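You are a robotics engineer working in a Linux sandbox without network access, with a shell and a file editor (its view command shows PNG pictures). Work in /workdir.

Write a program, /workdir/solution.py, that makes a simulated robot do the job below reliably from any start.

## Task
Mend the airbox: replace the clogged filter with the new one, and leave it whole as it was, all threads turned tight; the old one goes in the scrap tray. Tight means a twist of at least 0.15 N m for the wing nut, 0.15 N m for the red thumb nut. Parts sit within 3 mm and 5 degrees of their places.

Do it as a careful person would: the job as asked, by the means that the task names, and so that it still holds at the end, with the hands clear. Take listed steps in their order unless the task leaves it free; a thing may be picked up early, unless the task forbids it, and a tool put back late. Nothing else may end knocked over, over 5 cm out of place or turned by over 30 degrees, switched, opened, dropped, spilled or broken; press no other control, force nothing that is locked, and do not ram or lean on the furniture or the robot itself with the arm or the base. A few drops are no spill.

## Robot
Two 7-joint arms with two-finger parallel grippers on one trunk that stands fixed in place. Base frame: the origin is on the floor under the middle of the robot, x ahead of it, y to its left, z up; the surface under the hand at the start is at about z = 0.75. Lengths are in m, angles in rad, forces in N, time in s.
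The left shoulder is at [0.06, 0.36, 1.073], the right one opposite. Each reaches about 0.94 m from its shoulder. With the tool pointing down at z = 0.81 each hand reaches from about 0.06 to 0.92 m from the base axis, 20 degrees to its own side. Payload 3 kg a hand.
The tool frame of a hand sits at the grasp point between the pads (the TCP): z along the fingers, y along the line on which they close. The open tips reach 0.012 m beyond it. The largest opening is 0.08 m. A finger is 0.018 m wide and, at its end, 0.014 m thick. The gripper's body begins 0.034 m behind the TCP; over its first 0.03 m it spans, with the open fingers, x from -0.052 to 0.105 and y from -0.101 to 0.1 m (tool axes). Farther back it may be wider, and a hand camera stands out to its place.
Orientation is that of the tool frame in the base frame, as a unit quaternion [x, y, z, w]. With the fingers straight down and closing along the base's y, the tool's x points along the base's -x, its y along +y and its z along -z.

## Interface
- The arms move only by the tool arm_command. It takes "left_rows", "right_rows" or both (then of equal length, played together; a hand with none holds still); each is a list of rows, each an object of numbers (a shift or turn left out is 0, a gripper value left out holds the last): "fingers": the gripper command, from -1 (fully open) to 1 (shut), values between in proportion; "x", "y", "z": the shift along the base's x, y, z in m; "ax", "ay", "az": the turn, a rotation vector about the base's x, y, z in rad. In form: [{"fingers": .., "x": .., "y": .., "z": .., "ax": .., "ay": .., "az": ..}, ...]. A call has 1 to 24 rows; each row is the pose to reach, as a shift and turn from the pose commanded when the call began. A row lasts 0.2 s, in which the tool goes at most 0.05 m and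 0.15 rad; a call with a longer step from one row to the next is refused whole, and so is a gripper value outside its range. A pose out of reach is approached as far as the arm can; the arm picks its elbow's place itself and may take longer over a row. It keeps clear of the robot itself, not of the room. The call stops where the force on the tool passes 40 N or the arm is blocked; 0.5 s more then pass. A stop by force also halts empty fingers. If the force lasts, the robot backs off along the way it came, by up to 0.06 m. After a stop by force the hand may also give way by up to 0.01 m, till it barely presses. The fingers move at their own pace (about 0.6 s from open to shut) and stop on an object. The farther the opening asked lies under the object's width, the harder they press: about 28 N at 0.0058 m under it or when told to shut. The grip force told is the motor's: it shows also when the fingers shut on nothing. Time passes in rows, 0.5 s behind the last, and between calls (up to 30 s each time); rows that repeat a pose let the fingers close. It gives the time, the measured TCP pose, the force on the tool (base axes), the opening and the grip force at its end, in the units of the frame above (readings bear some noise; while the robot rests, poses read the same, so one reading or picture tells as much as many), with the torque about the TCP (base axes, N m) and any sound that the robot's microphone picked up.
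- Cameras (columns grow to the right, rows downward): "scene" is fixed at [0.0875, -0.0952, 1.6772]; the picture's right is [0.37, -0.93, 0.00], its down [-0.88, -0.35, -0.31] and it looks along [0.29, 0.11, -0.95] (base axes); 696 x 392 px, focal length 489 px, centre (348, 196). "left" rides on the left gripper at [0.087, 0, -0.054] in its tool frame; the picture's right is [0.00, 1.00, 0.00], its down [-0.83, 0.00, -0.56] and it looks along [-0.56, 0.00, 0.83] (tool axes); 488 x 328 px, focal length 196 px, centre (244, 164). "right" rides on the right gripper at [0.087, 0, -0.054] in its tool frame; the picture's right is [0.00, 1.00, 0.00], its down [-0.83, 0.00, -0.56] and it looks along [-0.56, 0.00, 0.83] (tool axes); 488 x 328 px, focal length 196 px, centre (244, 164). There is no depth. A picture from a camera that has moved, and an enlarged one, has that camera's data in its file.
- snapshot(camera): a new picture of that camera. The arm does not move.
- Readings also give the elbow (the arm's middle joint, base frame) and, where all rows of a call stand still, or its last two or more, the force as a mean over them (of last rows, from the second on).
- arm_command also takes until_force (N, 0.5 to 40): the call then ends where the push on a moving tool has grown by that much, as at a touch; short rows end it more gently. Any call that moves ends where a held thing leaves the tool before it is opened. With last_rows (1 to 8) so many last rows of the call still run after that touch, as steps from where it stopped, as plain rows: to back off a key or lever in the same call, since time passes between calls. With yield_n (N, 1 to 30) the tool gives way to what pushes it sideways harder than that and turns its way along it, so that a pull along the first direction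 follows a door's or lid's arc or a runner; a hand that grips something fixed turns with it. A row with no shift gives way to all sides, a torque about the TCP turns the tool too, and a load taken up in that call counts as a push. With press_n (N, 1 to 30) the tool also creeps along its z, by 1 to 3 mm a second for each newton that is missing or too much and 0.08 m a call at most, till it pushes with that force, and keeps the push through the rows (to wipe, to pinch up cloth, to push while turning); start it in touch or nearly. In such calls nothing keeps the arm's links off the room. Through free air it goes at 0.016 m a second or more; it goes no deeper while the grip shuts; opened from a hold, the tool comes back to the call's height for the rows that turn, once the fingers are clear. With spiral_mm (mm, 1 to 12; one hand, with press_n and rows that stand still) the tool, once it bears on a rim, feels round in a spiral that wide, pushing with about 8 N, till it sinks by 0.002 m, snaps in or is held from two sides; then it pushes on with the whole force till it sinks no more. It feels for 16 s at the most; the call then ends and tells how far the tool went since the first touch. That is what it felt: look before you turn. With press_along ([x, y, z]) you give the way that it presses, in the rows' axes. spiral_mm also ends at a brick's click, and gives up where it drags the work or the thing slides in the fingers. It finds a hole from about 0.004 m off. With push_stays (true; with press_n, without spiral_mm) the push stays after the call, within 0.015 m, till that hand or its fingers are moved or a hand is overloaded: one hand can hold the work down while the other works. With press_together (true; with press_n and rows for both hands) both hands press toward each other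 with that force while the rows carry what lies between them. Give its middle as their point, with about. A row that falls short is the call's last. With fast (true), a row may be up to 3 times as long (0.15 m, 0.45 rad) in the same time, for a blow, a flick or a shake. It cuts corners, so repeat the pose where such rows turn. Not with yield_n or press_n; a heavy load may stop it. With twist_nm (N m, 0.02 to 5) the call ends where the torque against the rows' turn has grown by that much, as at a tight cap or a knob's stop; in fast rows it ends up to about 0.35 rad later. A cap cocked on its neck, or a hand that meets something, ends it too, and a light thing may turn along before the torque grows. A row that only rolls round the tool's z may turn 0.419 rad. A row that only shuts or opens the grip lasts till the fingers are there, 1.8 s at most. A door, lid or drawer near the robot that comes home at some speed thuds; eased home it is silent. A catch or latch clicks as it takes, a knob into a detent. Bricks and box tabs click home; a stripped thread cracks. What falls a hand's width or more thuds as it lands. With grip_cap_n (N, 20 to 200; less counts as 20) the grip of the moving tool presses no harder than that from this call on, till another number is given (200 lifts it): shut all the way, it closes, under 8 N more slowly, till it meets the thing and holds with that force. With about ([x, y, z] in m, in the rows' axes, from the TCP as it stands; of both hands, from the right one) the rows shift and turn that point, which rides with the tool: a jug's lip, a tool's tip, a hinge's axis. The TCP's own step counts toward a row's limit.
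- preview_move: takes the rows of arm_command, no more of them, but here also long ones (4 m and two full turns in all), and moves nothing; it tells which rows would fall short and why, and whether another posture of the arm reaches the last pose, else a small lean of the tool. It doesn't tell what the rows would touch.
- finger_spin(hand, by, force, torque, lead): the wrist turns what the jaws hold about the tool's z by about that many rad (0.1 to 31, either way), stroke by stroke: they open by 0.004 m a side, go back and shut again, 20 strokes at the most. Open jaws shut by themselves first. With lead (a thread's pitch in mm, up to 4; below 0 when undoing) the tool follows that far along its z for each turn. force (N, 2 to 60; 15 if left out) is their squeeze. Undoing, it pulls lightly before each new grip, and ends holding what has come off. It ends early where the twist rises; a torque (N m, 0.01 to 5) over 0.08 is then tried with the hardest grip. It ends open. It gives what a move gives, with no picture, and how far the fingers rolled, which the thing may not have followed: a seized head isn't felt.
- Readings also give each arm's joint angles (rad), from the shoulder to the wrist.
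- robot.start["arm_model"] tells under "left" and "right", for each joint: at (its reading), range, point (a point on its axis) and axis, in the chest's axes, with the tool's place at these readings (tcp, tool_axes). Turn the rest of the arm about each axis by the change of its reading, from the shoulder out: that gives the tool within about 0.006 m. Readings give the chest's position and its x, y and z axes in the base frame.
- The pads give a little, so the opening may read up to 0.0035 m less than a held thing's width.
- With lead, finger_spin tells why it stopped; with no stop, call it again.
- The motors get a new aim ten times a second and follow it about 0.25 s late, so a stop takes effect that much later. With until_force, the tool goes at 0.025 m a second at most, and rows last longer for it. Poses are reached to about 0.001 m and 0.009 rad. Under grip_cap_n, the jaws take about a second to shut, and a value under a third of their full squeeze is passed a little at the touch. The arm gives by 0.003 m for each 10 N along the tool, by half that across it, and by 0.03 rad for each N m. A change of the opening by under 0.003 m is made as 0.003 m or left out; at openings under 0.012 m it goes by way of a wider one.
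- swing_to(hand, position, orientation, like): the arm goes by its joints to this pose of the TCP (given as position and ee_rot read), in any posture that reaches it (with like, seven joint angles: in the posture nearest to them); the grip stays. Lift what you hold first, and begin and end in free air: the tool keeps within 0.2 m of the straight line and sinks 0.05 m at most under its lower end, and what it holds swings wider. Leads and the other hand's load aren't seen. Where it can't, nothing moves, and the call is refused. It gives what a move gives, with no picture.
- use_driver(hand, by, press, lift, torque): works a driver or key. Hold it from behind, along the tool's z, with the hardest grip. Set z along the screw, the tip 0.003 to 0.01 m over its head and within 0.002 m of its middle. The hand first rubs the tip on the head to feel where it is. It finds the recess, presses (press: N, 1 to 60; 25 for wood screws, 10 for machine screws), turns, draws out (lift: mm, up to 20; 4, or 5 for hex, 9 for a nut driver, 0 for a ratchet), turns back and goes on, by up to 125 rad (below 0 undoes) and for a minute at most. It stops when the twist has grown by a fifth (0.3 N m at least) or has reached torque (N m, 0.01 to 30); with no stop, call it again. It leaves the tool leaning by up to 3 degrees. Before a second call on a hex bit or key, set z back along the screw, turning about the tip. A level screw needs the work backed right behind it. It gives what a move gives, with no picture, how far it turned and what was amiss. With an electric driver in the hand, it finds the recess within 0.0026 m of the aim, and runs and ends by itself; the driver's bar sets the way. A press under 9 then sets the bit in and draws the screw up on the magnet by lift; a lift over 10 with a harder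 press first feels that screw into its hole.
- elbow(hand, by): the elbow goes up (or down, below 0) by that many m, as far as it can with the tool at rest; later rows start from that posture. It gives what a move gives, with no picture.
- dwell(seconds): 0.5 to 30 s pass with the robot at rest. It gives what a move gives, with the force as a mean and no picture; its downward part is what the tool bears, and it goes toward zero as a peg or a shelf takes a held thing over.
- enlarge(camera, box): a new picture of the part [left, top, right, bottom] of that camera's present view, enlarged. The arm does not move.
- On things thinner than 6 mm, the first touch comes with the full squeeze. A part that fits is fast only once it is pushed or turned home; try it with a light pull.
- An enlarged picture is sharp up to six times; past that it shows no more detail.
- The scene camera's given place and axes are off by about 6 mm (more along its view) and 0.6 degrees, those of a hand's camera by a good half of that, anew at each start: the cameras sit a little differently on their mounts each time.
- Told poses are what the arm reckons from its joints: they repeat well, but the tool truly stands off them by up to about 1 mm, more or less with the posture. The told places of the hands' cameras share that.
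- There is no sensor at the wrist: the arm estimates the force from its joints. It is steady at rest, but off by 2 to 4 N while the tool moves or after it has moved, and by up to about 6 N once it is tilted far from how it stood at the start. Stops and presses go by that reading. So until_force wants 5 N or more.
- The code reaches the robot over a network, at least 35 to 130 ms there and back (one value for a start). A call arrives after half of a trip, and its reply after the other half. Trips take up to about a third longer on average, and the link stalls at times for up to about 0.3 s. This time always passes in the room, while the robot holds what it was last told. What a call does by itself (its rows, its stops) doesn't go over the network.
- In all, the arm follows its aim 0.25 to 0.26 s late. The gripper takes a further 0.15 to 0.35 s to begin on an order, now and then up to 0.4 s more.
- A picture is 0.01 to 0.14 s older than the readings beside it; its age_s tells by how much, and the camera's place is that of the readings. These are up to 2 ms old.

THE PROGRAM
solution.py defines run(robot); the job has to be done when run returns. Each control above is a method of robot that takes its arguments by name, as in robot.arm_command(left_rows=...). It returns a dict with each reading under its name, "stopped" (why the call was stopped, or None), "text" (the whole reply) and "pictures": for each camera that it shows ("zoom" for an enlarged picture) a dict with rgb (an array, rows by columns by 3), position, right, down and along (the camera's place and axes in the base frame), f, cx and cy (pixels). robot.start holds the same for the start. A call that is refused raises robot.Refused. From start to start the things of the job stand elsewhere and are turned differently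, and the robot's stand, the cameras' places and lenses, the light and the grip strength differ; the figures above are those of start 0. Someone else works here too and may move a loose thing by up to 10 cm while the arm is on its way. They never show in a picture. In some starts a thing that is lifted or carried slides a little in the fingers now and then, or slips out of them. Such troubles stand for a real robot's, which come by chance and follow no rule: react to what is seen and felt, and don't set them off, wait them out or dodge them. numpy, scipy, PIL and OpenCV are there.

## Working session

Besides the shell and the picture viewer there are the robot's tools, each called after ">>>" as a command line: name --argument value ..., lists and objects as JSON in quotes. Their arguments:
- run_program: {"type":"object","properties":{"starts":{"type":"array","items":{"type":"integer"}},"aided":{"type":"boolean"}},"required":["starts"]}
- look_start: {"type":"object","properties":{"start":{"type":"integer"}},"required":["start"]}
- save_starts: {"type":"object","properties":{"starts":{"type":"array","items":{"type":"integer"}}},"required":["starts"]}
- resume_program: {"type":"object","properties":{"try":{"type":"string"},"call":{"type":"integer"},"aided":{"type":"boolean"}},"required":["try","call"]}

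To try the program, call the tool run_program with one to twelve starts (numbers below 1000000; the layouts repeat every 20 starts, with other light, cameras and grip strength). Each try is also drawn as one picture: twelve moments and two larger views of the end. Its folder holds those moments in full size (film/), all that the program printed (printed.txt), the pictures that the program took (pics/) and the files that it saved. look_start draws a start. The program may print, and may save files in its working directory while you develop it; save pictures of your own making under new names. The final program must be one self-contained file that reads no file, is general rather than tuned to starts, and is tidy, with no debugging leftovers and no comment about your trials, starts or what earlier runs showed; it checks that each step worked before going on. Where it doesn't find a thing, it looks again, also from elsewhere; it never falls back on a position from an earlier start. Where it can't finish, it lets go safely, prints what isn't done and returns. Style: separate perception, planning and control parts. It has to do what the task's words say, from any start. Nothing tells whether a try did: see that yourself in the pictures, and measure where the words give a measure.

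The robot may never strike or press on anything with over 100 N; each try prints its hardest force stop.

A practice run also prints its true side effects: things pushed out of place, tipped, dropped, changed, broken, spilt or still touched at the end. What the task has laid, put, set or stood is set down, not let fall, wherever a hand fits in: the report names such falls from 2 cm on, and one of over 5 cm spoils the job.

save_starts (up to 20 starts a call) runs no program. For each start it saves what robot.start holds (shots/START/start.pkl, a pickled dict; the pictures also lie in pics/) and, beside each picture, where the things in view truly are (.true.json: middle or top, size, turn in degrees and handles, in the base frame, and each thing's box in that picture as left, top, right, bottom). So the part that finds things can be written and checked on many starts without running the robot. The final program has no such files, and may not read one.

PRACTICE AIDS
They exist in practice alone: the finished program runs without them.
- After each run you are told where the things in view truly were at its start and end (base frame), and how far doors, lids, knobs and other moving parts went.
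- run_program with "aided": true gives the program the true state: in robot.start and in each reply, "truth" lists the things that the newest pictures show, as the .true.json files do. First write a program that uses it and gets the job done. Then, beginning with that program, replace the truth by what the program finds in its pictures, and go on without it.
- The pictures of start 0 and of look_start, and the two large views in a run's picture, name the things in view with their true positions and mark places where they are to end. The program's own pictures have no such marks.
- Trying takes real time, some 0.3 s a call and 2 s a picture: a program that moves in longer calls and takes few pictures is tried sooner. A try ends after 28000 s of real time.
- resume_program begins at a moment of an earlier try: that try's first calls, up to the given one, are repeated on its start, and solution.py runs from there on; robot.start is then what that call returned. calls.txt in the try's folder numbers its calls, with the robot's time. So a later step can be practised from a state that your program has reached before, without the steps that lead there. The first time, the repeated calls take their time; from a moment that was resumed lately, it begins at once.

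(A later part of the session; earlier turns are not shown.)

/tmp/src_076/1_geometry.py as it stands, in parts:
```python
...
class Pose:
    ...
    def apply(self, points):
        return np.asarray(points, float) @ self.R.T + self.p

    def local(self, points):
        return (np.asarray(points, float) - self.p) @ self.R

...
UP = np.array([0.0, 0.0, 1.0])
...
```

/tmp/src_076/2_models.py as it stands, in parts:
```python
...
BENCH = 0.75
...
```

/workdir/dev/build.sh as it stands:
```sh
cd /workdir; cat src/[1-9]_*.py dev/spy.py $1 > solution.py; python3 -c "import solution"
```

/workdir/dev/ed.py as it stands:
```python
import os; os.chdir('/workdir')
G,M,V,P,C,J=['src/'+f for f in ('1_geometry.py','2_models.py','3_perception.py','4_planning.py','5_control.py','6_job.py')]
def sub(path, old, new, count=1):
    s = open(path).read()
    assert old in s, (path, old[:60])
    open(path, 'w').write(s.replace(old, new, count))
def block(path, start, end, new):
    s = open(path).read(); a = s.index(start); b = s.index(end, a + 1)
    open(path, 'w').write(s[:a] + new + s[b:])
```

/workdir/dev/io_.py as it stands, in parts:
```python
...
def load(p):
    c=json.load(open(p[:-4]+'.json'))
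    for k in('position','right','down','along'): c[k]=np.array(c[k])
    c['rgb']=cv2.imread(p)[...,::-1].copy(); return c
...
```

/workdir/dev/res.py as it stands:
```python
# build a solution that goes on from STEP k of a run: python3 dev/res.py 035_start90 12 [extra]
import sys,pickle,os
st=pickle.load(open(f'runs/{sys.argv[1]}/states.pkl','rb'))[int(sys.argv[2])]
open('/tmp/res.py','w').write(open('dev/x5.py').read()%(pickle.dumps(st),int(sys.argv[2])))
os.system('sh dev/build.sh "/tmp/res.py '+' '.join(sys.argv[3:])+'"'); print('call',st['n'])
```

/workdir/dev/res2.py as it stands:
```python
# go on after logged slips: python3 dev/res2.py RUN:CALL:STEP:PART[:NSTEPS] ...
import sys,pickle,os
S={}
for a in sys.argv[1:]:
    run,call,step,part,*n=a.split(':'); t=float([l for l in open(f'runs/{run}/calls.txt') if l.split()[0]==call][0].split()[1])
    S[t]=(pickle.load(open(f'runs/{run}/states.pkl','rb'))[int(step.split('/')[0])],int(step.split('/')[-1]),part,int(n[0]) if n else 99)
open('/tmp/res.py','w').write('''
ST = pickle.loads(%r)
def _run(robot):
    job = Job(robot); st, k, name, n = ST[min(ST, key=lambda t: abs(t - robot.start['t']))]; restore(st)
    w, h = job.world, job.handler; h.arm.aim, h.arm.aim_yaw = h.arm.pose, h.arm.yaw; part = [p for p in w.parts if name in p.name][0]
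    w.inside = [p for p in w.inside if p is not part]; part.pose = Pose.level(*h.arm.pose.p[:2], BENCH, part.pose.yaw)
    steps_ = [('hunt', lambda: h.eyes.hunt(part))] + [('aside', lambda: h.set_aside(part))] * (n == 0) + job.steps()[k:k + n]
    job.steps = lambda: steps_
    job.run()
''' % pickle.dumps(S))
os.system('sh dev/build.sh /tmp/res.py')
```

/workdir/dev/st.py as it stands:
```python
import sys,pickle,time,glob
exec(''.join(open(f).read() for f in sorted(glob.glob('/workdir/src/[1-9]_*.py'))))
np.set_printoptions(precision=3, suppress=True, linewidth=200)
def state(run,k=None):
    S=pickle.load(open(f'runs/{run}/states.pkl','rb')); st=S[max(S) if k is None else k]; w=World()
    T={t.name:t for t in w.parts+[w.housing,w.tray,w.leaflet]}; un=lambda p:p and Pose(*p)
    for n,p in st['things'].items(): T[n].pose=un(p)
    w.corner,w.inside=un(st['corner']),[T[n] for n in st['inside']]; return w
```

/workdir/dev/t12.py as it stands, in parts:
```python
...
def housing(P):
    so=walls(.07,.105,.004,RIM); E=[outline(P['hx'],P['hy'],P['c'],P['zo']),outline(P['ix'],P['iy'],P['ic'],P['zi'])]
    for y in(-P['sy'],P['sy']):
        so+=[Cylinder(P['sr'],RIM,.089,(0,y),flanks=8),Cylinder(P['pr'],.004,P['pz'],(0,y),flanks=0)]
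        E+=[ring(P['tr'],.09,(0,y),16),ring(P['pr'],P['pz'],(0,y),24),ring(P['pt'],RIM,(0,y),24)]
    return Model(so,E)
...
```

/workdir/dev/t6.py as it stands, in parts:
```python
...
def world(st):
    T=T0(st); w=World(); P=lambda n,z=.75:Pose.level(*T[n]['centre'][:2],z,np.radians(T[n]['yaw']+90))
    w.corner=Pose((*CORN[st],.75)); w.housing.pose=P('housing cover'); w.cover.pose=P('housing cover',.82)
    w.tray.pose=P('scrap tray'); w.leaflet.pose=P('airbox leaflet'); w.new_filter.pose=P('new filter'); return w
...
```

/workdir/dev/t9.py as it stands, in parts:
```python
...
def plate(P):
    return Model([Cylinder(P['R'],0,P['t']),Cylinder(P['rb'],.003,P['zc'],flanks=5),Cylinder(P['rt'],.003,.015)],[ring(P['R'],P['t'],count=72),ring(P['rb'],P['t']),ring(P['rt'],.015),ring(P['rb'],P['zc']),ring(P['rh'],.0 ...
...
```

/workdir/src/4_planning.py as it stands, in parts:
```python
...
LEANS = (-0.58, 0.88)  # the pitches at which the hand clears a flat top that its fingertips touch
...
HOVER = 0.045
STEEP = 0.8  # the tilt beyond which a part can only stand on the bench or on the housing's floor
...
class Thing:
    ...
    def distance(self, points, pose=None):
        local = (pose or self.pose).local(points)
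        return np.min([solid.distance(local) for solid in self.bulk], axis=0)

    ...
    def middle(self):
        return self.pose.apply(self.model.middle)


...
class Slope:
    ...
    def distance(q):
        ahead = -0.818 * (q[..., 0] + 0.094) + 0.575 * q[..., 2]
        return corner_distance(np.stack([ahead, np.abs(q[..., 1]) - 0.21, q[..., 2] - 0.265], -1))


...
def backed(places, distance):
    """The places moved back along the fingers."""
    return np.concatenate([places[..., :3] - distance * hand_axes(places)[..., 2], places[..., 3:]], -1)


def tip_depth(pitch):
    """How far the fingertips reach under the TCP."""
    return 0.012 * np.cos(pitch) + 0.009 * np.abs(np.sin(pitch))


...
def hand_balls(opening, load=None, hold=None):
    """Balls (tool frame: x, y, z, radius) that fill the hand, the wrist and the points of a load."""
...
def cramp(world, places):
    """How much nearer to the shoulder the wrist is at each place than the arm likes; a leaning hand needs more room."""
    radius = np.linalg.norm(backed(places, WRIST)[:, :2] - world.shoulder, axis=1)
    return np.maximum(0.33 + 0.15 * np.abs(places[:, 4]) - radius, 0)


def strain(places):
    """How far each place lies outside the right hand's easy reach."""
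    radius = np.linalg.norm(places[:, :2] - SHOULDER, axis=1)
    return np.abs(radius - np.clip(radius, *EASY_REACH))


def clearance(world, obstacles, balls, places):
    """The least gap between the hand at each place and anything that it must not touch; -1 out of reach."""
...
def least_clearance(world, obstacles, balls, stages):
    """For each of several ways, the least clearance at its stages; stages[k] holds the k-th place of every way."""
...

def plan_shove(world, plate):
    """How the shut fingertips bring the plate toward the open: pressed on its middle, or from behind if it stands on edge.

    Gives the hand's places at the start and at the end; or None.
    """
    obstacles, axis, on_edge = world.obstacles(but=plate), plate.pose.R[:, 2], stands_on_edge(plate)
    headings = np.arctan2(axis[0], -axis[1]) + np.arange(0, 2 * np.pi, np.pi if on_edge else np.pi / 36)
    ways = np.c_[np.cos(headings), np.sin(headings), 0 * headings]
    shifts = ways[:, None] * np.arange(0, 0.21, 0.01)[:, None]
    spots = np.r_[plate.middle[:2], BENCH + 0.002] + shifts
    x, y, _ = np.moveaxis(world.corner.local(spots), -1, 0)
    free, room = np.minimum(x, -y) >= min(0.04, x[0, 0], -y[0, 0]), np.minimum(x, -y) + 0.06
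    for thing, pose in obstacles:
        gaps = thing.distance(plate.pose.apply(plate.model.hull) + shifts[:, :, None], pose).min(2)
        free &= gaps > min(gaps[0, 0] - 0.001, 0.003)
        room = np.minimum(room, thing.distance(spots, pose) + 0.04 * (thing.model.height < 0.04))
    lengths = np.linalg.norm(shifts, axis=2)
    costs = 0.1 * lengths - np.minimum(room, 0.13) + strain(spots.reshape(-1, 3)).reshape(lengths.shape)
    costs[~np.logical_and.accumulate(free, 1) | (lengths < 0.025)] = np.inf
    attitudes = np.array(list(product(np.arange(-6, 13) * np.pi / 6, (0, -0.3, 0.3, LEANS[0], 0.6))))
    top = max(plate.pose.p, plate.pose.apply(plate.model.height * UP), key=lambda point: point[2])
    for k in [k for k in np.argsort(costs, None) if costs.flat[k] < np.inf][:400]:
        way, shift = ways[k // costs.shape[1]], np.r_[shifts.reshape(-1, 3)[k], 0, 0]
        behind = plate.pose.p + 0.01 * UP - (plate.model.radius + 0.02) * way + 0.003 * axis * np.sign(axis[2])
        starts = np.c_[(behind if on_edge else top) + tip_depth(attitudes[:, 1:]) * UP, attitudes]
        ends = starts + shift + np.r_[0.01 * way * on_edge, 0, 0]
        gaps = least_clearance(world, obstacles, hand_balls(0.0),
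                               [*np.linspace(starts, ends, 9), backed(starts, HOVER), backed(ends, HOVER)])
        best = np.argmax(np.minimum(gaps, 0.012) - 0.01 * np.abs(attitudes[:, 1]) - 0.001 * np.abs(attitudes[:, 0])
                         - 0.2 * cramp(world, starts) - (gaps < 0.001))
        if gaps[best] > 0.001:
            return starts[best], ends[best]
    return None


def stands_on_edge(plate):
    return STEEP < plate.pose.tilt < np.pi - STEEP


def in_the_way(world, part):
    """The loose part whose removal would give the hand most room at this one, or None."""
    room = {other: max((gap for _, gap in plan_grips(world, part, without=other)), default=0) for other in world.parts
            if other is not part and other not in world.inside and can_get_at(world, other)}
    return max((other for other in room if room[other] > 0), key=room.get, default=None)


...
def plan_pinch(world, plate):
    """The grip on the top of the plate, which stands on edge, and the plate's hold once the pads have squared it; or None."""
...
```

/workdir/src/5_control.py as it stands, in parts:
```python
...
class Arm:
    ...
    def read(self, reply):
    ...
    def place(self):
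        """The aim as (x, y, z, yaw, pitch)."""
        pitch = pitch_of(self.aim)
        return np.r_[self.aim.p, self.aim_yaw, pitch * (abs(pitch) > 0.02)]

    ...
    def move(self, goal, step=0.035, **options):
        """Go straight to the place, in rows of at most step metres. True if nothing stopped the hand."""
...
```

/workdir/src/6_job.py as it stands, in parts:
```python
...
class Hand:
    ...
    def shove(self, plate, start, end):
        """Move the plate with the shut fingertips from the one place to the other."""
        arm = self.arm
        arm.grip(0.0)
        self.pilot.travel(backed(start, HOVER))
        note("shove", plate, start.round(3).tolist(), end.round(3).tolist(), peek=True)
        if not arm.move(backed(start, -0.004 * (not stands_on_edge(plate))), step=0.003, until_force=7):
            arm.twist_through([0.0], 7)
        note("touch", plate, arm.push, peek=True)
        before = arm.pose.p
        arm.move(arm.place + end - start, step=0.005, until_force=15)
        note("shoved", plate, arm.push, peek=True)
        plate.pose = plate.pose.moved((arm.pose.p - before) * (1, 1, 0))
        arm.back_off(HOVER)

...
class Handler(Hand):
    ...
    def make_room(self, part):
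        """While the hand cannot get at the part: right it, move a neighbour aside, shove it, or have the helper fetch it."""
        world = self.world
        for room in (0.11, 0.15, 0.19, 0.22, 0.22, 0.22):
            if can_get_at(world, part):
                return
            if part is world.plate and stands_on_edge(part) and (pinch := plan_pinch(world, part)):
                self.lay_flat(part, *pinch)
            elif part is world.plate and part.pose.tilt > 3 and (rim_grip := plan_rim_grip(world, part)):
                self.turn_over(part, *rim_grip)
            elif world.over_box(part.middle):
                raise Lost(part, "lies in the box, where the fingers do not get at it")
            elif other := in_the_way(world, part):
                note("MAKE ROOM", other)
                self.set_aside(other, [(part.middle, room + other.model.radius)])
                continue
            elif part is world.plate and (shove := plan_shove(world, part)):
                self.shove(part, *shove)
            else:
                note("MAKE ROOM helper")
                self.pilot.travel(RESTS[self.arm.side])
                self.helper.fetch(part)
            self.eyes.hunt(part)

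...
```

```bash
cd /workdir && cat > /tmp/t.py <<'E'
exec(open('/workdir/dev/st.py').read())
S=pickle.load(open('runs/086_start125/states.pkl','rb')); print(S.keys())
w=state('086_start125'); pl=w.plate
print(pl.pose.p, pl.pose.tilt, pl.pose.R[:,2], pl.middle, w.housing.pose.p, w.leaflet.pose.p, STEEP)
obstacles=w.obstacles(but=pl); axis=pl.pose.R[:,2]
headings = np.arctan2(axis[0], -axis[1]) + np.arange(0, 2 * np.pi, np.pi)
ways = np.c_[np.cos(headings), np.sin(headings), 0 * headings]; print(ways)
shifts = ways[:, None] * np.arange(0, 0.21, 0.01)[:, None]
for thing,pose in obstacles:
    g=thing.distance(pl.pose.apply(pl.model.hull) + shifts[:, :, None], pose).min(2)
    if g.min()<0.02: print(thing.name, (g*1000).round())
attitudes = np.array(list(product(np.arange(-6, 13) * np.pi / 6, (0, -0.3, 0.3, LEANS[0], 0.6))))
for way in ways:
  for dz in (0.01,0.02,0.03):
   for off in (0.003,0.008,0.013):
    behind = pl.pose.p + dz * UP - (pl.model.radius + 0.02) * way + off * axis * np.sign(axis[2])
    starts = np.c_[behind + tip_depth(attitudes[:, 1:]) * UP, attitudes]
    ends=starts+np.r_[0.06*way,0,0]
    gaps = least_clearance(w, obstacles, hand_balls(0.0), [*np.linspace(starts, ends, 9), backed(starts, HOVER), backed(ends, HOVER)])
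    print(way,dz,off, gaps.max().round(4), attitudes[gaps.argmax()])
print(plan_pinch(w,pl))
E
python3 /tmp/t.py; grep -n "def plan_pinch" -A32 src/4_planning.py
```

```text
dict_keys([11, 12])
[ 0.567 -0.102  0.786] 1.1497868960962274 [ 0.726 -0.553  0.409] [ 0.572 -0.106  0.789] [ 0.471 -0.029  0.75 ] [0.701 0.102 0.75 ] 0.8
[[ 0.606  0.796  0.   ]
 [-0.606 -0.796  0.   ]]
housing [[ -2.   1.   4.   2.  -1.   1.   7.  13.  19.  25.  32.  38.  46.  55.  64.  73.  83.  92. 102. 110. 116.]
 [ -2.  -4.  -3.  -2.  -1.  -2.  -4.  -4.  -2.   5.  14.  22.  30.  38.  46.  54.  62.  70.  78.  86.  94.]]
leaflet [[  7.   2.  -3.  -7. -12. -16. -21. -25. -30. -35. -39. -44. -48. -53. -58. -62. -67. -71. -76. -80. -85.]
 [  7.  11.  18.  24.  32.  40.  48.  57.  66.  75.  84.  93. 102. 112. 121. 130. 139. 148. 158. 167. 176.]]
wing nut [[157. 167. 176. 186. 196. 206. 216. 226. 235. 245. 255. 265. 275. 285. 295. 305. 315. 325. 335. 345. 355.]
 [157. 147. 137. 128. 118. 108.  99.  90.  80.  71.  63.  55.  47.  41.  35.  30.  24.  20.  17.  16.  21.]]
cover [[151. 160. 170. 180. 190. 200. 209. 219. 229. 239. 249. 259. 268. 278. 288. 298. 308. 318. 328. 337. 347.]
 [151. 141. 131. 122. 112. 103.  93.  84.  75.  66.  57.  48.  39.  31.  25.  19.  14.  13.  11.  11.  11.]]
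[0.606 0.796 0.   ] 0.01 0.003 -0.0008 [1.047 0.   ]
[0.606 0.796 0.   ] 0.01 0.008 -0.0 [1.047 0.3  ]
[0.606 0.796 0.   ] 0.01 0.013 -0.0 [0.524 0.6  ]
[0.606 0.796 0.   ] 0.02 0.003 -0.0 [-0.524  0.   ]
[0.606 0.796 0.   ] 0.02 0.008 -0.0 [ 3.665 -0.58 ]
[0.606 0.796 0.   ] 0.02 0.013 0.0029 [-0.524 -0.3  ]
[0.606 0.796 0.   ] 0.03 0.003 0.0004 [2.618 0.6  ]
[0.606 0.796 0.   ] 0.03 0.008 0.0043 [2.618 0.6  ]
[0.606 0.796 0.   ] 0.03 0.013 0.0087 [2.618 0.6  ]
[-0.606 -0.796  0.   ] 0.01 0.003 -0.0006 [2.618 0.6  ]
[-0.606 -0.796  0.   ] 0.01 0.008 0.0017 [2.618 0.6  ]
[-0.606 -0.796  0.   ] 0.01 0.013 0.0053 [2.618 0.6  ]
[-0.606 -0.796  0.   ] 0.02 0.003 0.0025 [2.618 0.6  ]
[-0.606 -0.796  0.   ] 0.02 0.008 0.0067 [2.618 0.6  ]
[-0.606 -0.796  0.   ] 0.02 0.013 0.0112 [2.618 0.6  ]
[-0.606 -0.796  0.   ] 0.03 0.003 0.0112 [2.618 0.6  ]
[-0.606 -0.796  0.   ] 0.03 0.008 0.0152 [2.618 0.6  ]
[-0.606 -0.796  0.   ] 0.03 0.013 0.0191 [2.618 0.6  ]
None
665:def plan_pinch(world, plate):
666-    """The grip on the top of the plate, which stands on edge, and the plate's hold once the pads have squared it; or None."""
667-    axis = plate.pose.R[:, 2]
668-    front = np.r_[axis[:2], 0] / np.hypot(*axis[:2])
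669-    top = plate.pose.apply(0.0013 * UP) + plate.model.radius * np.cross(axis, np.cross(UP, front))
670-    hollow = Thing("hollow housing", world.housing.model, world.housing.model.solids + world.housing.bulk[1:])
671-    obstacles = [(hollow if thing is world.housing else thing, pose) for thing, pose in world.obstacles(but=plate)]
672-    yaws = sorted(np.arctan2(-front[0], front[1]) + np.pi * np.arange(-1, 3), key=lambda yaw: abs(yaw - 0.6))
673-    for depth, aside, yaw in product((0.016, 0.012, 0.008, 0.005), (0.006, 0.009), yaws):
674-        grip = np.r_[top + aside * front + (0.012 - depth) * UP, yaw, 0]
675-        stages = [(ROUND_WALL, grip), (0.004, grip), (ROUND_WALL, raised(grip, HOVER))]
676-        if all(clearance(world, obstacles, hand_balls(opening), place[None])[0] > 0 for opening, place in stages):
677-            hanging = Pose(top + aside * front - plate.model.radius * UP, np.c_[-UP, np.cross(UP, front), front])
678-            return grip, hand_at(grip).inverse() * hanging
679-    return None
680-
681-
682-def plan_laying(world):
683-    """Where the pinched plate is stood on the bench, and where the open hand then goes to lay it on its back; or None."""
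684-    plate, hold, obstacles, options = world.held, world.hold, world.obstacles(), []
685-    for cost, place in free_places(world, plate, plate.usual_hold(), obstacles, ())[::4][:100]:
686-        hanging = hand_at(place) * hold
687-        front = hanging.R[:, 2]
688-        start = raised(place, BENCH - plate.model.lowest(hanging)) + np.r_[plate.model.radius * front, 0, 0]
689-        end = np.r_[place[:2] - 0.055 * front[:2], BENCH + 0.04, place[3:]]
690-        if clearance(world, obstacles, hand_balls(ROUND_WALL), along([start, end, raised(end, HOVER)])).min() > 0.01:
691-            options.append((cost, start, end))
692-    best = first_with_way(world, plate, hold, obstacles, options)
693-    return best and best[1:]
694-
695-
696-def plan_overturning(world):
697-    """The hand's places that stand the plate, held by its rim, on edge and swivel it on between the pads; or None."""
```

```bash
cd /workdir && python3 - <<'E'
import sys; sys.path.insert(0,'dev')
from ed import *
sub(P,"free &= gaps > min(gaps[0, 0] - 0.001, 0.003)","free &= gaps > min(gaps[0, 0] - 0.001 - 0.003 * on_edge, 0.003)")
sub(P,"behind = plate.pose.p + 0.01 * UP - (plate.model.radius + 0.02) * way + 0.003 * axis * np.sign(axis[2])",
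      "behind = plate.pose.p + 0.015 * UP - (plate.model.radius + 0.02) * way + 0.008 * axis * np.sign(axis[2])")
E
cat > /tmp/t.py <<'E'
exec(open('/workdir/dev/st.py').read())
w=state('086_start125'); print(plan_shove(w,w.plate))
E
python3 /tmp/t.py
```

```text
(array([ 0.609, -0.059,  0.819, -0.524, -0.3  ]), array([ 0.56 , -0.122,  0.819, -0.524, -0.3  ]))
```

```bash
cd /workdir && python3 dev/res2.py 075_start123:277:9/5:plate:0 075_start125:281:9/5:plate:0 075_start126:408:12/8:plate:1
```

```text
(no output)
```

>>> resume_program --try "075_start125" --call 281 --aided true

```text
start 125: the program ran to its end; ended at 879 s after 169 calls; force stops 0; side effects: none; picture: runs/087_start125/film.png
truly, at the start (base frame, m): air filter housing middle [0.486, -0.03, 0.795], turned -93.0 degrees; new filter middle [0.572, -0.237, 0.779], turned -133.0 degrees; housing cover middle [0.472, -0.03, 0.836], turned -93.0 degrees; red thumb nut middle [0.476, 0.05, 0.833], turned -93.0 degrees; red thumb nut middle [0.468, -0.11, 0.833], turned -93.0 degrees; scrap tray top [0.502, 0.164, 0.754], turned -84.0 degrees; scrap tray middle [0.502, 0.164, 0.765], turned -84.0 degrees; airbox leaflet middle [0.701, 0.099, 0.883], turned -93.0 degrees
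truly, at the end (base frame, m): air filter housing middle [0.483, -0.028, 0.795], turned -92.0 degrees; new filter middle [0.572, -0.237, 0.779], turned -133.0 degrees; filter end plate middle [0.743, -0.225, 0.757], turned -22.0 degrees; housing cover middle [0.533, -0.376, 0.766], turned -29.0 degrees; wing nut middle [0.427, -0.256, 0.758], turned -90.0 degrees; red thumb nut middle [0.443, -0.45, 0.759], turned -159.0 degrees; red thumb nut middle [0.458, 0.269, 0.759], turned -129.0 degrees; clogged filter middle [0.469, -0.027, 0.783], turned -92.0 degrees; scrap tray top [0.502, 0.164, 0.754], turned -84.0 degrees
Looking for the end plate.
Looking for the end plate.
Looking for the end plate.
The airbox is mended.
cpu 209
```

```bash
cd /workdir; grep -v "^  c" runs/087_start125/log.txt | cut -c1-230 | head -50
```

```text
STEP c0 11
HUNT c0 end plate
STALE c3 end plate [ 0.61 -0.13] -> [0.572, -0.106, 0.789] -95.0 66
clues c9 end plate at[0.5613, 0.0258, 0.7494] yaw-0.3 err[-11.54 131.05 -32.2 ] tyaw-5.0 tilt66 0.1486 0.1600 0.1598 T([0.572, -0.106, 0.789], -95.0, 66) H([0.485, -0.029], -91.0)
clues c10 end plate at[0.481, -0.0321, 0.8103] yaw-1.1 err[-91.27  74.05  28.78] tyaw-5.0 tilt66 0.0457 0.0900 0.2619 T([0.572, -0.106, 0.789], -95.0, 66) H([0.485, -0.029], -91.0)
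examined c21 end plate at[0.4672, -0.0319, 0.8097] yaw-134.8 err[-108.19   70.84   26.53] tyaw-5.0 tilt66 0.6759 [0.4807, -0.0319, 0.8178] 0.3284
clues c22 end plate at[0.5663, -0.102, 0.7867] yaw-40.4 err[-0.37 -0.16  0.89] tyaw-5.0 tilt66 1.1345 0.1200 0.6037 T([0.572, -0.106, 0.789], -95.0, 66) H([0.485, -0.029], -91.0)
examined c32 end plate at[0.5666, -0.102, 0.7865] yaw-37.7 err[ 0.06 -0.14  0.58] tyaw-5.0 tilt66 1.1523 [0.5716, -0.1062, 0.7899] 0.8325
STEP c32 12
shove c44 end plate [0.609, -0.058, 0.819, -0.524, -0.3] [0.56, -0.122, 0.819, -0.524, -0.3] T([0.572, -0.106, 0.789], -95.0, 66) H([0.485, -0.029], -91.0)
touch c46 end plate 0.7000 T([0.572, -0.106, 0.789], -95.0, 66) H([0.485, -0.029], -91.0)
shoved c48 end plate 0.0000 T([0.572, -0.106, 0.789], -95.0, 66) H([0.485, -0.029], -91.0)
HUNT c49 end plate
clues c60 end plate at[0.5794, -0.0772, 0.7473] yaw2.7 err[  8.52  28.77 -34.26] tyaw-5.0 tilt66 0.1471 0.1600 0.1658 T([0.572, -0.106, 0.789], -95.0, 66) H([0.485, -0.029], -91.0)
clues c61 end plate at[0.4772, -0.0273, 0.8095] yaw-0.5 err[-93.57  78.58  27.95] tyaw-5.0 tilt66 0.1606 0.0900 0.2590 T([0.572, -0.106, 0.789], -95.0, 66) H([0.485, -0.029], -91.0)
examined c71 end plate at[0.4664, -0.0321, 0.8075] yaw-135.9 err[-108.92   70.96   24.54] tyaw-5.0 tilt66 0.6319 [0.4784, -0.0274, 0.8169] 0.2943
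clues c72 end plate at[0.5664, -0.1025, 0.7868] yaw-35.9 err[-0.25 -0.64  1.07] tyaw-5.0 tilt66 1.1151 0.1200 0.5305 T([0.572, -0.106, 0.789], -95.0, 66) H([0.485, -0.029], -91.0)
examined c83 end plate at[0.5667, -0.1022, 0.7866] yaw-36.4 err[ 0.18 -0.37  0.68] tyaw-5.0 tilt66 1.1541 [0.5717, -0.1066, 0.7901] 0.8352
pinch c88 end plate [0.562, -0.099, 0.831, 0.924, 0.0]
stood c98 end plate 0.0001 0.0022 T([0.79, -0.225, 0.79], -90.0, 90) H([0.483, -0.028], -92.0)
STALE c102 end plate [ 0.74 -0.23] -> [0.761, -0.219, 0.757] -45.0 0
laid c102 end plate T([0.761, -0.219, 0.757], -45.0, 0) H([0.483, -0.028], -92.0)
HUNT c102 end plate
clues c116 end plate at[0.7607, -0.2186, 0.7503] yaw0.4 err[-0.18  0.37  0.82] tyaw45.0 tilt0 0.0146 0.1600 0.5547 T([0.761, -0.219, 0.757], -45.0, 0) H([0.483, -0.028], -92.0)
examined c133 end plate at[0.761, -0.2183, 0.75] yaw-136.8 err[0.   0.67 0.46] tyaw45.0 tilt0 0.0018 [0.7608, -0.2186, 0.7578] 0.8296
sight c145 end plate at[0.7606, -0.2184, 0.75] yaw43.2 err[-0.43  0.65  0.5 ] tyaw45.0 tilt0 0.7336
grip c145 end plate [0.761, -0.218, 0.767, 1.278, 0.0]
hold c155 end plate at[0.7434, -0.2244, 0.7949] yaw89.8 err[0.37 0.58 0.4 ] tyaw69.0 tilt0 0.6945 p[-0.23  0.14 16.31] r[ 0.    0.02 -0.  ]
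down c159 end plate -0.0001 [0.744, -0.225, 0.766, 1.568, -0.0] 0.0060
sight c163 end plate at[0.7434, -0.2248, 0.75] yaw89.8 err[0.38 0.15 0.5 ] tyaw68.0 tilt0 0.7446
```

```bash
cd /workdir && python3 - <<'E'
import sys; sys.path.insert(0,'dev')
from ed import *
block(P,"def plan_shove(world, plate):","def in_the_way(world, part):",'''def plan_shove(world, plate):
    """The first and last place of the shut fingertips that press on the plate's middle and drag it into the open; or None."""
    obstacles, headings = world.obstacles(but=plate), np.arange(72) * np.pi / 36
    shifts = np.c_[np.cos(headings), np.sin(headings), 0 * headings][:, None] * np.arange(0, 0.21, 0.01)[:, None]
    spots = np.r_[plate.middle[:2], BENCH + 0.002] + shifts
    x, y, _ = np.moveaxis(world.corner.local(spots), -1, 0)
    free, room = np.minimum(x, -y) >= min(0.04, x[0, 0], -y[0, 0]), np.minimum(x, -y) + 0.06
    for thing, pose in obstacles:
        gaps = thing.distance(plate.pose.apply(plate.model.hull) + shifts[:, :, None], pose).min(2)
        free &= gaps > min(gaps[0, 0] - 0.001, 0.003)
        room = np.minimum(room, thing.distance(spots, pose) + 0.04 * (thing.model.height < 0.04))
    lengths = np.linalg.norm(shifts, axis=2)
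    costs = 0.1 * lengths - np.minimum(room, 0.13) + strain(spots.reshape(-1, 3)).reshape(lengths.shape)
    costs[~np.logical_and.accumulate(free, 1) | (lengths < 0.025)] = np.inf
    attitudes = np.array(list(product(np.arange(-6, 13) * np.pi / 6, (0, -0.3, 0.3, LEANS[0], 0.6))))
    top = max(plate.pose.p, plate.pose.apply(plate.model.height * UP), key=lambda point: point[2])
    starts = np.c_[top + tip_depth(attitudes[:, 1:]) * UP, attitudes]
    for k in [k for k in np.argsort(costs, None) if costs.flat[k] < np.inf][:400]:
        ends = starts + np.r_[shifts.reshape(-1, 3)[k], 0, 0]
        gaps = least_clearance(world, obstacles, hand_balls(0.0),
                               [*np.linspace(starts, ends, 9), backed(starts, HOVER), backed(ends, HOVER)])
        best = np.argmax(np.minimum(gaps, 0.012) - 0.01 * np.abs(attitudes[:, 1]) - 0.001 * np.abs(attitudes[:, 0])
                         - 0.2 * cramp(world, starts) - (gaps < 0.001))
        if gaps[best] > 0.001:
            return starts[best], ends[best]
    return None


''')
sub(J,"arm.move(backed(start, -0.004 * (not stands_on_edge(plate))), step=0.003, until_force=7)","arm.move(backed(start, -0.004), step=0.003, until_force=7)")
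sub(J,"part is world.plate and stands_on_edge(part) and (pinch","part is world.plate and STEEP < part.pose.tilt < np.pi - STEEP and (pinch")
sub(J,'"""Move the plate with the shut fingertips from the one place to the other."""','"""Drag the plate under the shut fingertips from the one place to the other."""')
sub(P,"""    for depth, aside, yaw in product((0.016, 0.012, 0.008, 0.005), (0.006, 0.009), yaws):
""","""    for least, depth, aside, yaw in product((0, -0.0015), (0.016, 0.012, 0.008, 0.005), (0.006, 0.009), yaws):
""")
sub(P,"if all(clearance(world, obstacles, hand_balls(opening), place[None])[0] > 0 for opening, place in stages):",
      "if all(clearance(world, obstacles, hand_balls(opening), place[None])[0] > least for opening, place in stages):")
E
grep -n stands_on_edge src/*.py
cat > /tmp/t.py <<'E'
exec(open('/workdir/dev/st.py').read())
w=state('086_start125'); print(plan_pinch(w,w.plate)[0], plan_shove(w,w.plate))
E
python3 /tmp/t.py; python3 dev/final.py; grep -n "def make_room" -B75 -A32 src/6_job.py
```

```text
[ 0.562 -0.098  0.831  0.92   0.   ] (array([ 0.577, -0.11 ,  0.807, -0.524, -0.3  ]), array([ 0.595, -0.157,  0.807, -0.524, -0.3  ]))
unused in no_handicap {'pose'}
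unused in any_grips {'world'}
unused in flanks {'eye'}
never used: []
undefined: []
2746 lines; longest 128
399-        world.take(plate, arm.pose.inverse() * plate.pose)
400-        pilot.checked(arm.back_off(0.03))
401-        if not (way := plan_overturning(world)):
402-            self.in_doubt = True
403-            self.park()
404-            return
405-        pilot.travel(raised(way[0], 0.02))
406-        note("over", plate, way[0].round(3).tolist(), way[-1].round(3).tolist(), peek=True)
407-        self.press_down(BENCH)
408-        note("stood", plate, self.gap_over(BENCH), arm.opening, peek=True)
409-        arm.grip(arm.opening - 0.003)  # a light grip lets it swivel
410-        note("light", plate, arm.opening, arm.squeeze)
411-        sink = arm.aim.p[2] - way[0][2] - 8 * GIVE
412-        for place in way:
413-            arm.move(raised(place, sink))
414-        note("swivel", plate, arm.opening, peek=True)
415-        world.held, plate.pose = None, Pose(np.r_[way[-1][:2], BENCH])
416-        arm.grip(FULL_OPENING)
417-        note("open", plate, peek=True)
418-        arm.rise(HOVER, step=0.008)
419-        note("laid", plate, peek=True)
420-
421-    def shove(self, plate, start, end):
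422-        """Drag the plate under the shut fingertips from the one place to the other."""
423-        arm = self.arm
424-        arm.grip(0.0)
425-        self.pilot.travel(backed(start, HOVER))
426-        note("shove", plate, start.round(3).tolist(), end.round(3).tolist(), peek=True)
427-        if not arm.move(backed(start, -0.004), step=0.003, until_force=7):
428-            arm.twist_through([0.0], 7)
429-        note("touch", plate, arm.push, peek=True)
430-        before = arm.pose.p
431-        arm.move(arm.place + end - start, step=0.005, until_force=15)
432-        note("shoved", plate, arm.push, peek=True)
433-        plate.pose = plate.pose.moved((arm.pose.p - before) * (1, 1, 0))
434-        arm.back_off(HOVER)
435-
436-    def withdraw(self):
437-        """Set down what the hand still holds, and take the hand clear."""
438-        arm, world = self.arm, self.world
439-        if world.held:
440-            with suppress(Failure, Slipped):
441-                self.park()
442-        if world.held:
443-            arm.rise(BENCH - arm.pose.p[2], 0.005, until_force=7)
444-            self.let_go(BENCH)
445-        elif arm.squeeze > 10:
446-            arm.grip(arm.opening + 0.012)
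447-        if world.corner is None or not self.pilot.try_travel(RESTS[arm.side]):
448-            arm.rise(max(BENCH + 0.24 - arm.pose.p[2], 0), until_force=15)
449-
450-    def fetch(self, part):
451-        """Bring the part to where the other hand, which waits meanwhile, gets at it."""
452-        world = self.world
453-        other, world.side = world.side, self.arm.side
454-        try:
455-            self.arm.grip(part.ready)
456-            if self.close_in(self.hover_over(part)) and self.grasp(part):
457-                if part in world.nuts:  # this hand does not look, so it leaves standing a nut up to the other
458-                    world.hold = part.usual_hold()
459-                self.park()
460-        except Slipped:
461-            self.let_go(BENCH)
462-        finally:
463-            self.withdraw()
464-            world.side = other
465-
466-
467-class Handler(Hand):
468-    """The working hand, which looks before and after all that it does. Its helper is the other hand."""
469-
470-    def __init__(self, eyes, helper):
471-        super().__init__(eyes.pilot)
472-        self.eyes, self.helper = eyes, helper
473-
474:    def make_room(self, part):
475-        """While the hand cannot get at the part: right it, move a neighbour aside, shove it, or have the helper fetch it."""
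476-        world = self.world
477-        for room in (0.11, 0.15, 0.19, 0.22, 0.22, 0.22):
478-            if can_get_at(world, part):
479-                return
480-            if part is world.plate and STEEP < part.pose.tilt < np.pi - STEEP and (pinch := plan_pinch(world, part)):
481-                self.lay_flat(part, *pinch)
482-            elif part is world.plate and part.pose.tilt > 3 and (rim_grip := plan_rim_grip(world, part)):
483-                self.turn_over(part, *rim_grip)
484-            elif world.over_box(part.middle):
485-                raise Lost(part, "lies in the box, where the fingers do not get at it")
486-            elif other := in_the_way(world, part):
487-                note("MAKE ROOM", other)
488-                self.set_aside(other, [(part.middle, room + other.model.radius)])
489-                continue
490-            elif part is world.plate and (shove := plan_shove(world, part)):
491-                self.shove(part, *shove)
492-            else:
493-                note("MAKE ROOM helper")
494-                self.pilot.travel(RESTS[self.arm.side])
495-                self.helper.fetch(part)
496-            self.eyes.hunt(part)
497-
498-    def reach_for(self, part, failed, roll=0.0):
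499-        """Find the part and bring the open fingers round it. Gives the grip; those that do not work are added to the failed."""
500-        arm, eyes, hunted = self.arm, self.eyes, bool(failed)
501-        for _ in range(6):
502-            self.make_room(part)
503-            if abs(arm.opening - part.ready) > 0.003:
504-                arm.grip(part.ready)
505-            if arm.askew:
506-                self.pilot.start_afresh()
```

```bash
cd /workdir && sed -n 1,400p solution.py
```

```text
"""Replaces the clogged filter of an airbox with the new one.

The right hand undoes the two thumb nuts, takes off the cover, the wing nut and the end plate, sets the clogged
filter into the scrap tray, and builds the box up again round the new filter, tightening each nut by feel.
Perception fits edge models of the parts to the hand camera's pictures; planning chooses grips, free spots and
routes among the things seen; control carries them out. The job checks each step by sight and touch.
"""
from contextlib import suppress
from functools import partial
from itertools import islice, product

import cv2
import numpy as np
from scipy.spatial import cKDTree
from scipy.spatial.transform import Rotation

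# ----------------------------------------------------------------------------
# Geometry
# ----------------------------------------------------------------------------


def turn(vector):
    """Rotation matrix of a rotation vector."""
    return cv2.Rodrigues(np.asarray(vector, float))[0]


def turn_vector(matrix):
    return Rotation.from_matrix(matrix).as_rotvec()


def wrap(angle, period=2 * np.pi):
    return (angle + period / 2) % period - period / 2


class Pose:
    """A rigid frame: origin p, axes as the columns of R."""

    def __init__(self, p=(0, 0, 0), R=None):
        self.p = np.array(p, float)
        self.R = np.eye(3) if R is None else np.array(R, float)

    @staticmethod
    def level(x, y, z, yaw=0.0):
        return Pose((x, y, z), turn((0, 0, yaw)))

    def __mul__(self, other):
        return Pose(self.p + self.R @ other.p, self.R @ other.R)

    def inverse(self):
        return Pose(-self.R.T @ self.p, self.R.T)

    def apply(self, points):
        return np.asarray(points, float) @ self.R.T + self.p

    def local(self, points):
        return (np.asarray(points, float) - self.p) @ self.R

    def moved(self, shift=(0, 0, 0), spin=(0, 0, 0)):
        """Shifted along, and turned in place about, the outer axes."""
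        return Pose(self.p + shift, turn(spin) @ self.R)

    @property
    def yaw(self):
        """Heading of the y axis, 0 along the outer y."""
        return float(np.arctan2(-self.R[0, 1], self.R[1, 1]))

    @property
    def tilt(self):
        return float(np.arccos(np.clip(self.R[2, 2], -1, 1)))


DOWN = np.diag([-1.0, 1.0, -1.0])
UP = np.array([0.0, 0.0, 1.0])


def hand_pose(position, yaw, pitch=0.0):
    """Fingers down, rolled to the yaw and pitched about their closing line; a pitch over 0 raises the camera."""
    return Pose(position, turn((0, 0, yaw)) @ turn((0, pitch, 0)) @ DOWN)


def pitch_of(hand):
    return float(np.arctan2(hand.R[2, 0], -hand.R[2, 2]))


# ----------------------------------------------------------------------------
# Part models: solids, and the edges that they show in a picture
# ----------------------------------------------------------------------------


def ring(radius, z, centre=(0, 0), count=48):
    """Points and tangents of a level circle."""
    a = (np.arange(count) + 0.5) * 2 * np.pi / count
    points = np.c_[centre[0] + radius * np.cos(a), centre[1] + radius * np.sin(a), np.full(count, z)]
    return points, np.c_[-np.sin(a), np.cos(a), np.zeros(count)]


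def line(a, b, count=10):
    a, b = np.array(a, float), np.array(b, float)
    share = (np.arange(count) + 0.5) / count
    return a + share[:, None] * (b - a), np.tile((b - a) / np.linalg.norm(b - a), (count, 1))


def joined(edges):
    return np.vstack([e[0] for e in edges]), np.vstack([e[1] for e in edges])


def outline(half_x, half_y, corner, z, count=30):
    """Points and tangents of a level rectangle with round corners."""
    x, y = half_x - corner, half_y - corner
    edges = [line((s * half_x, -y, z), (s * half_x, y, z), count) for s in (-1, 1)]
    edges += [line((-x, s * half_y, z), (x, s * half_y, z), count) for s in (-1, 1)]
    points, tangents = ring(corner, z, count=16)
    points[:, :2] += np.sign(points[:, :2]) * (x, y)
    return joined(edges + [(points, tangents)])


def corner_distance(beyond):
    """Distance from a solid, given how far a point lies beyond each of its faces."""
    return np.linalg.norm(np.maximum(beyond, 0), axis=-1) + np.minimum(beyond.max(-1), 0)


class Cylinder:
    def __init__(self, radius, low, high, centre=(0, 0), bore=0.0, flanks=0):
        self.radius, self.low, self.high, self.bore = radius, low, high, bore
        self.centre, self.flank_count = np.array(centre, float), flanks
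        self.hull = np.vstack([ring(radius, z, centre, 16)[0] for z in (low, high)])

    def contains(self, q, grow):
        r = np.hypot(q[..., 0] - self.centre[0], q[..., 1] - self.centre[1])
        inside = (r < self.radius + grow) & (q[..., 2] > self.low - grow) & (q[..., 2] < self.high + grow)
        return inside & (r >= self.bore - grow) if self.bore else inside

    def distance(self, q):
        out = np.hypot(q[..., 0] - self.centre[0], q[..., 1] - self.centre[1]) - self.radius
        return corner_distance(np.stack([out, np.maximum(q[..., 2] - self.high, self.low - q[..., 2])], -1))

    def flanks(self, eye):
        """The two straight lines of the outline as seen from the eye."""
        d = eye[:2] - self.centre
        if not self.flank_count or np.hypot(*d) < 1.5 * self.radius:
            return []
        spread = np.arccos(self.radius / np.hypot(*d))
        feet = [self.centre + self.radius * np.array([np.cos(a), np.sin(a)])
                for a in np.arctan2(d[1], d[0]) + np.array([-spread, spread])]
        return [line((*f, self.low), (*f, self.high), self.flank_count) for f in feet]


class Box:
    def __init__(self, low, high):
        self.low, self.high = np.minimum(low, high), np.maximum(low, high)
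        self.hull = np.array(list(product(*zip(self.low, self.high))))

    def contains(self, q, grow):
        return ((q > self.low - grow) & (q < self.high + grow)).all(-1)

    def distance(self, q):
        return corner_distance(np.maximum(self.low - q, q - self.high))

    def flanks(self, eye):
        return []


class Model:
    """A thing in its own frame, with the origin in the middle of its underside.

    symmetry is the least turn that leaves it alike (None if it is round);
    tint names its colour, which shows at the paint points;
    rests are the ways in which it may lie after a fall: (tilt, roll about its own axis, headings to try);
    marks are further lines that tell it from other things, and make up its detailed model.
    """

    def __init__(self, solids, edges, symmetry=None, tint=None, paint=None, rests=(), marks=()):
        self.solids, self.edges, self.rests = solids, joined(edges), rests
        self.detailed = Model(solids, [*edges, *marks], symmetry, tint, paint, rests) if marks else self
        self.symmetry, self.tint, self.paint = symmetry, tint, paint
        self.hull = np.vstack([solid.hull for solid in solids] or [self.edges[0]])
        self.height = self.hull[:, 2].max()
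        self.radius = np.hypot(self.hull[:, 0], self.hull[:, 1]).max()
        self.middle = self.height / 2 * UP

    def lowest(self, pose):
        return pose.apply(self.hull)[:, 2].min()

    def lying_at(self, point, rests):
        """Poses with the middle at the point, for each of the rests."""
        attitudes = [turn(2 * np.pi * k / count * UP) @ turn((0, tilt, 0)) @ turn(roll * UP)
                     for tilt, roll, count in rests for k in range(count)]
        return [Pose(point - axes @ self.middle, axes) for axes in attitudes]

    def grounded(self, pose, level):
        """The pose, raised or lowered until its lowest point is on the level."""
        return pose.moved((level - self.lowest(pose)) * UP)

    def settled(self, pose):
        """The pose, turned about the middle to the tilt of a rest if one is near."""
        error, hinge = min((rest[0] - pose.tilt for rest in self.rests), key=abs), np.cross(UP, pose.R[:, 2])
        axes = turn(error * (abs(error) < 0.09) * hinge / (np.linalg.norm(hinge) + 1e-9)) @ pose.R
        return Pose(pose.apply(self.middle) - axes @ self.middle, axes)

    def hides(self, pose, points, eye, grow):
        """Which of the points this thing, at that pose, hides from the eye."""
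        points, eye = pose.local(points), pose.local(eye)
        way = eye - points
        length = np.linalg.norm(way, axis=1, keepdims=True)
        steps = np.r_[np.arange(0.0008, 0.02, 0.0008), np.arange(0.02, 0.2, 0.0025)]
        q = points[:, None] + (way / length)[:, None] * np.minimum(steps, length)[..., None]
        hidden = np.zeros(len(points), bool)
        for solid in self.solids:
            hidden |= solid.contains(q, grow).any(1)
        return hidden

    def near_sight(self, pose, point, radius, eye):
        """Could this thing, at that pose, hide any of the ball round the point?"""
        way = eye - point
        share = np.clip((pose.p - point) @ way / (way @ way), 0, 1)
        return np.linalg.norm(point + share * way - pose.p) < radius + np.linalg.norm(self.hull, axis=1).max()

    def facing_edges(self, pose, eye):
        """The edge points and tangents (own frame) that the thing does not hide itself."""
        flanks = [f for solid in self.solids for f in solid.flanks(pose.local(eye))]
        points, tangents = joined([self.edges] + flanks)
        keep = ~self.hides(pose, pose.apply(points), eye, -0.0003)
        return points[keep], tangents[keep]

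    def seen_edges(self, pose, view):
        """Those of the facing edges that the view shows."""
        points, tangents = self.facing_edges(pose, view.pose.p)
        keep = view.shows(pose.apply(points))
        for other, where in view.blockers:
            if (other.detailed is not self.detailed and keep.any()
                    and other.near_sight(where, pose.p, self.radius + self.height, view.pose.p)):
                keep[keep] = ~other.hides(where, pose.apply(points[keep]), view.pose.p, 0.0004)
        return points[keep], tangents[keep]


def fingers_model(opening):
    """Both fingers in the tool frame, as blocks that step outward toward the hand."""
    blocks = [(0.0, 0.015, -0.007, 0.0125), (0.003, 0.021, -0.013, -0.002),
              (0.006, 0.027, -0.022, -0.008), (0.003, 0.029, -0.045, -0.02)]
    solids = [Box((-0.0095, side * (opening / 2 + inner), back), (0.0095, side * (opening / 2 + outer), front))
              for side in (-1, 1) for inner, outer, back, front in blocks]
    return Model(solids, [ring(0.001, 0)])


BENCH = 0.75
RIM = 0.07
STUD_Y = 0.08
SIDE_STUD_TOP = 0.086
MIDDLE_STUD_TOP = 0.09


def walls(half_x, half_y, thickness, height):
    return [Box((s * half_x, -half_y + 0.01, 0), (s * (half_x - thickness), half_y - 0.01, height)) for s in (-1, 1)] + \
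           [Box((-half_x + 0.01, s * half_y, 0), (half_x - 0.01, s * (half_y - thickness), height)) for s in (-1, 1)]


def cover_model():
    solids = [Box((-0.067, -0.102, 0), (0.067, 0.102, 0.004)), Cylinder(0.027, 0.004, 0.03, flanks=8),
              Cylinder(0.025, 0.004, 0.032)]
    knob = [ring(0.027, 0.004), ring(0.027, 0.03), ring(0.025, 0.032)]
    ribs = [line((s * x, -0.083, 0.0045), (s * x, 0.083, 0.0045), 20) for s in (-1, 1) for x in (0.036, 0.046, 0.056)]
    holes = [ring(0.0037, 0.004, (0, y), 12) for y in (-STUD_Y, STUD_Y)]
    rests = [(0, 0, 72)] + [(tilt, roll, 48) for tilt in (0.2, 0.45, 0.7) for roll in (0, np.pi / 2)]
    return Model(solids, [outline(0.07, 0.1048, 0.013, 0.004), *knob], symmetry=np.pi, rests=rests,
                 marks=ribs + holes + 2 * knob)


def housing_model():
    solids = walls(0.07, 0.105, 0.004, RIM)
    edges = [outline(0.07, 0.105, 0.013, RIM, 16), outline(0.066, 0.101, 0.009, RIM, 16)]
    for centre in ((0, -STUD_Y), (0, STUD_Y)):
        solids += [Cylinder(0.003, 0.068, SIDE_STUD_TOP - 0.001, centre, flanks=12), Cylinder(0.0075, 0.004, 0.067, centre)]
        edges += [ring(0.002, SIDE_STUD_TOP, centre, 16), ring(0.0065, 0.068, centre, 20), ring(0.0075, 0.067, centre, 20)]
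    return Model(solids, edges, symmetry=np.pi)


def stud_model():
    """The free end of a stud, with the origin on its tip."""
    return Model([Cylinder(0.003, -0.011, -0.001, flanks=14)], [ring(0.002, 0, count=24)])


def thumb_nut_model():
    solids = [Cylinder(0.012, 0.006, 0.017, flanks=8), Cylinder(0.011, 0.006, 0.018), Cylinder(0.008, 0, 0.006, flanks=5)]
    edges = [ring(0.011, 0.018), ring(0.012, 0.017), ring(0.012, 0.006), ring(0.008, 0, count=32)]
    paint = np.vstack([ring(0.01, z, count=10)[0] for z in (0.008, 0.017)])
    rests = [(0, 0, 1), (1.45, 0, 24), (1.08, 0, 24), (np.pi, 0, 1)]
    return Model(solids, edges, tint="red", paint=paint, rests=rests)


def wing_nut_model():
    solids = [Cylinder(0.0065, 0.0003, 0.0075, bore=0.0032, flanks=5)]
    edges = [ring(0.0065, 0.0075, count=24), ring(0.0032, 0.007, count=16), ring(0.0065, 0.0003, count=24)]
    for side in (-1, 1):
        solids.append(Box((-0.00075, side * 0.0056, 0.0029), (0.00075, side * 0.0169, 0.016)))
        for x in (-0.00075, 0.00075):
            corners = [(x, side * y, z) for y, z in ((0.0056, 0.0029), (0.0169, 0.0029), (0.0169, 0.016), (0.0056, 0.016))]
            edges += [line(a, b, 8) for a, b in zip(corners, corners[1:] + corners[:1])]
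    paint = np.array([(0, side * y, z) for side in (-1, 1) for y in (0.008, 0.014) for z in (0.006, 0.012)])
    rests = [(0, 0, 24), (2.11, 0, 24), (np.pi, 0, 24)] + [(np.pi / 2, roll, 24) for roll in (-0.38, 0, 0.38, np.pi / 2)]
    return Model(solids, edges, symmetry=np.pi, tint="brass", paint=paint, rests=rests)


def plate_model():
    solids = [Cylinder(0.0402, 0, 0.0026), Cylinder(0.0131, 0.003, 0.0146, flanks=5), Cylinder(0.0126, 0.003, 0.015)]
    edges = [ring(0.0402, 0.0026, count=72), ring(0.0131, 0.0026, count=32), ring(0.0131, 0.0146, count=32),
             ring(0.0126, 0.015, count=32), ring(0.004, 0.015, count=16)]
    rests = [(0, 0, 1), (0.2, 0, 8), (0.4, 0, 12), (0.6, 0, 16), (0.85, 0, 20), (1.1, 0, 24), (1.35, 0, 24),
             (1.6, 0, 24), (2.9, 0, 8), (np.pi, 0, 1)]
    return Model(solids, edges, rests=rests, marks=[ring(0.0402, 0, count=72), ring(0.004, 0, count=24)])


def filter_model(tint=None):
    edges = [ring(0.0411, 0.058), ring(0.025, 0.058), ring(0.0411, 0.0545), ring(0.0411, 0)]
    return Model([Cylinder(0.0411, 0, 0.058, bore=0.025, flanks=8)], edges, tint=tint,
                 paint=ring(0.033, 0.058, count=16)[0], rests=[(0, 0, 1), (0.25, 0, 8), (np.pi / 2, 0, 36)])


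def tray_model():
    paint = np.array([(x, y, 0.02) for x in np.linspace(-0.05, 0.05, 4) for y in np.linspace(-0.05, 0.05, 4)])
    return Model(walls(0.0625, 0.0625, 0.003, 0.03), [outline(0.0625, 0.0625, 0.008, 0.03, 16)],
                 symmetry=np.pi / 2, tint="blue", paint=paint)


def leaflet_model():
    foot, top, side = np.array([-0.094, 0, 0]), np.array([0.092, 0, 0.265]), np.array([0, 0.21, 0])
    edges = [line(foot - side, foot + side, 40)]
    edges += [line(foot + s * side, (foot + top) / 2 + s * side, 20) for s in (-1, 1)]
    return Model([], edges, symmetry=2 * np.pi)


# ----------------------------------------------------------------------------
# Perception
# ----------------------------------------------------------------------------


def ramp(values, low, high):
    return np.clip((values - low) / (high - low), 0, 1)


class View:
    """A picture with its camera, and the (model, pose) pairs that ride on the hand or stand about."""

    def __init__(self, picture, mount_error=None, riders=(), others=()):
        self.rgb = np.asarray(picture["rgb"])
        self.f, self.centre = picture["f"], np.array([picture["cx"], picture["cy"]]) - 0.5
        axes = np.array([picture["right"], picture["down"], picture["along"]], float).T
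        self.told = Pose(picture["position"], Rotation.from_matrix(axes).as_matrix())
        self.pose = self.told * (mount_error or Pose())
        self.riders, self.blockers = list(riders), [*riders, *others]
        self.size = np.array(self.rgb.shape[1::-1])
        self.tone = cv2.GaussianBlur(np.log(self.rgb.astype(np.float32) + 30), (0, 0), 0.7)
        self._maps = {}

    def project(self, points):
        q = self.pose.local(points)
        return self.centre + self.f * q[..., :2] / np.maximum(q[..., 2:], 1e-3)

    def shows(self, points, border=3):
        pixels = self.project(points)
        return ((pixels > border) & (pixels < self.size - 1 - border)).all(-1)

    def at_height(self, pixels, z):
        """Where the rays of these pixels meet the level z."""
        flat = (np.asarray(pixels, float) - self.centre) / self.f
        rays = np.concatenate([flat, np.ones_like(flat[..., :1])], -1) @ self.pose.R.T
        return self.pose.p + rays * (z - self.pose.p[2]) / np.minimum(rays[..., 2:], -1e-3)

    def scale(self, point):
        """Pixels to the metre at that point."""
        return self.f / max(self.pose.local(point)[2], 0.02)

    def normals(self, points, tangents):
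        along = self.project(points + 1e-4 * tangents) - self.project(points)
        along /= np.linalg.norm(along, axis=-1, keepdims=True) + 1e-12
        return np.stack([-along[..., 1], along[..., 0]], -1)

    def sample(self, image, points):
        """The image's values where the points show; 0 outside the picture."""
        pixels = np.rint(self.project(points)).astype(int)
        u, v = pixels[..., 0], pixels[..., 1]
        inside = (u >= 0) & (u < self.size[0]) & (v >= 0) & (v < self.size[1])
        return image[v * inside, u * inside] * inside

    def beside(self, things):
        """1 at the pixels that none of the (model, pose) pairs covers."""
        mask = np.ones(self.rgb.shape[:2], np.uint8)
        for model, pose in things:
            for solid in model.solids:
                pixels = np.clip(self.project(pose.apply(solid.hull)), -1e4, 1e4).astype(np.int32)
                cv2.fillConvexPoly(mask, cv2.convexHull(pixels), 0)
        return mask.astype(np.float32)

    def clear(self, but=None):
        """1 at the pixels that nothing on the hand covers."""
        riders = [(model, pose) for model, pose in self.riders if model is not but]
        key = ("clear", len(riders))
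        if key not in self._maps:
            self._maps[key] = self.beside(riders)
        return self._maps[key]
```

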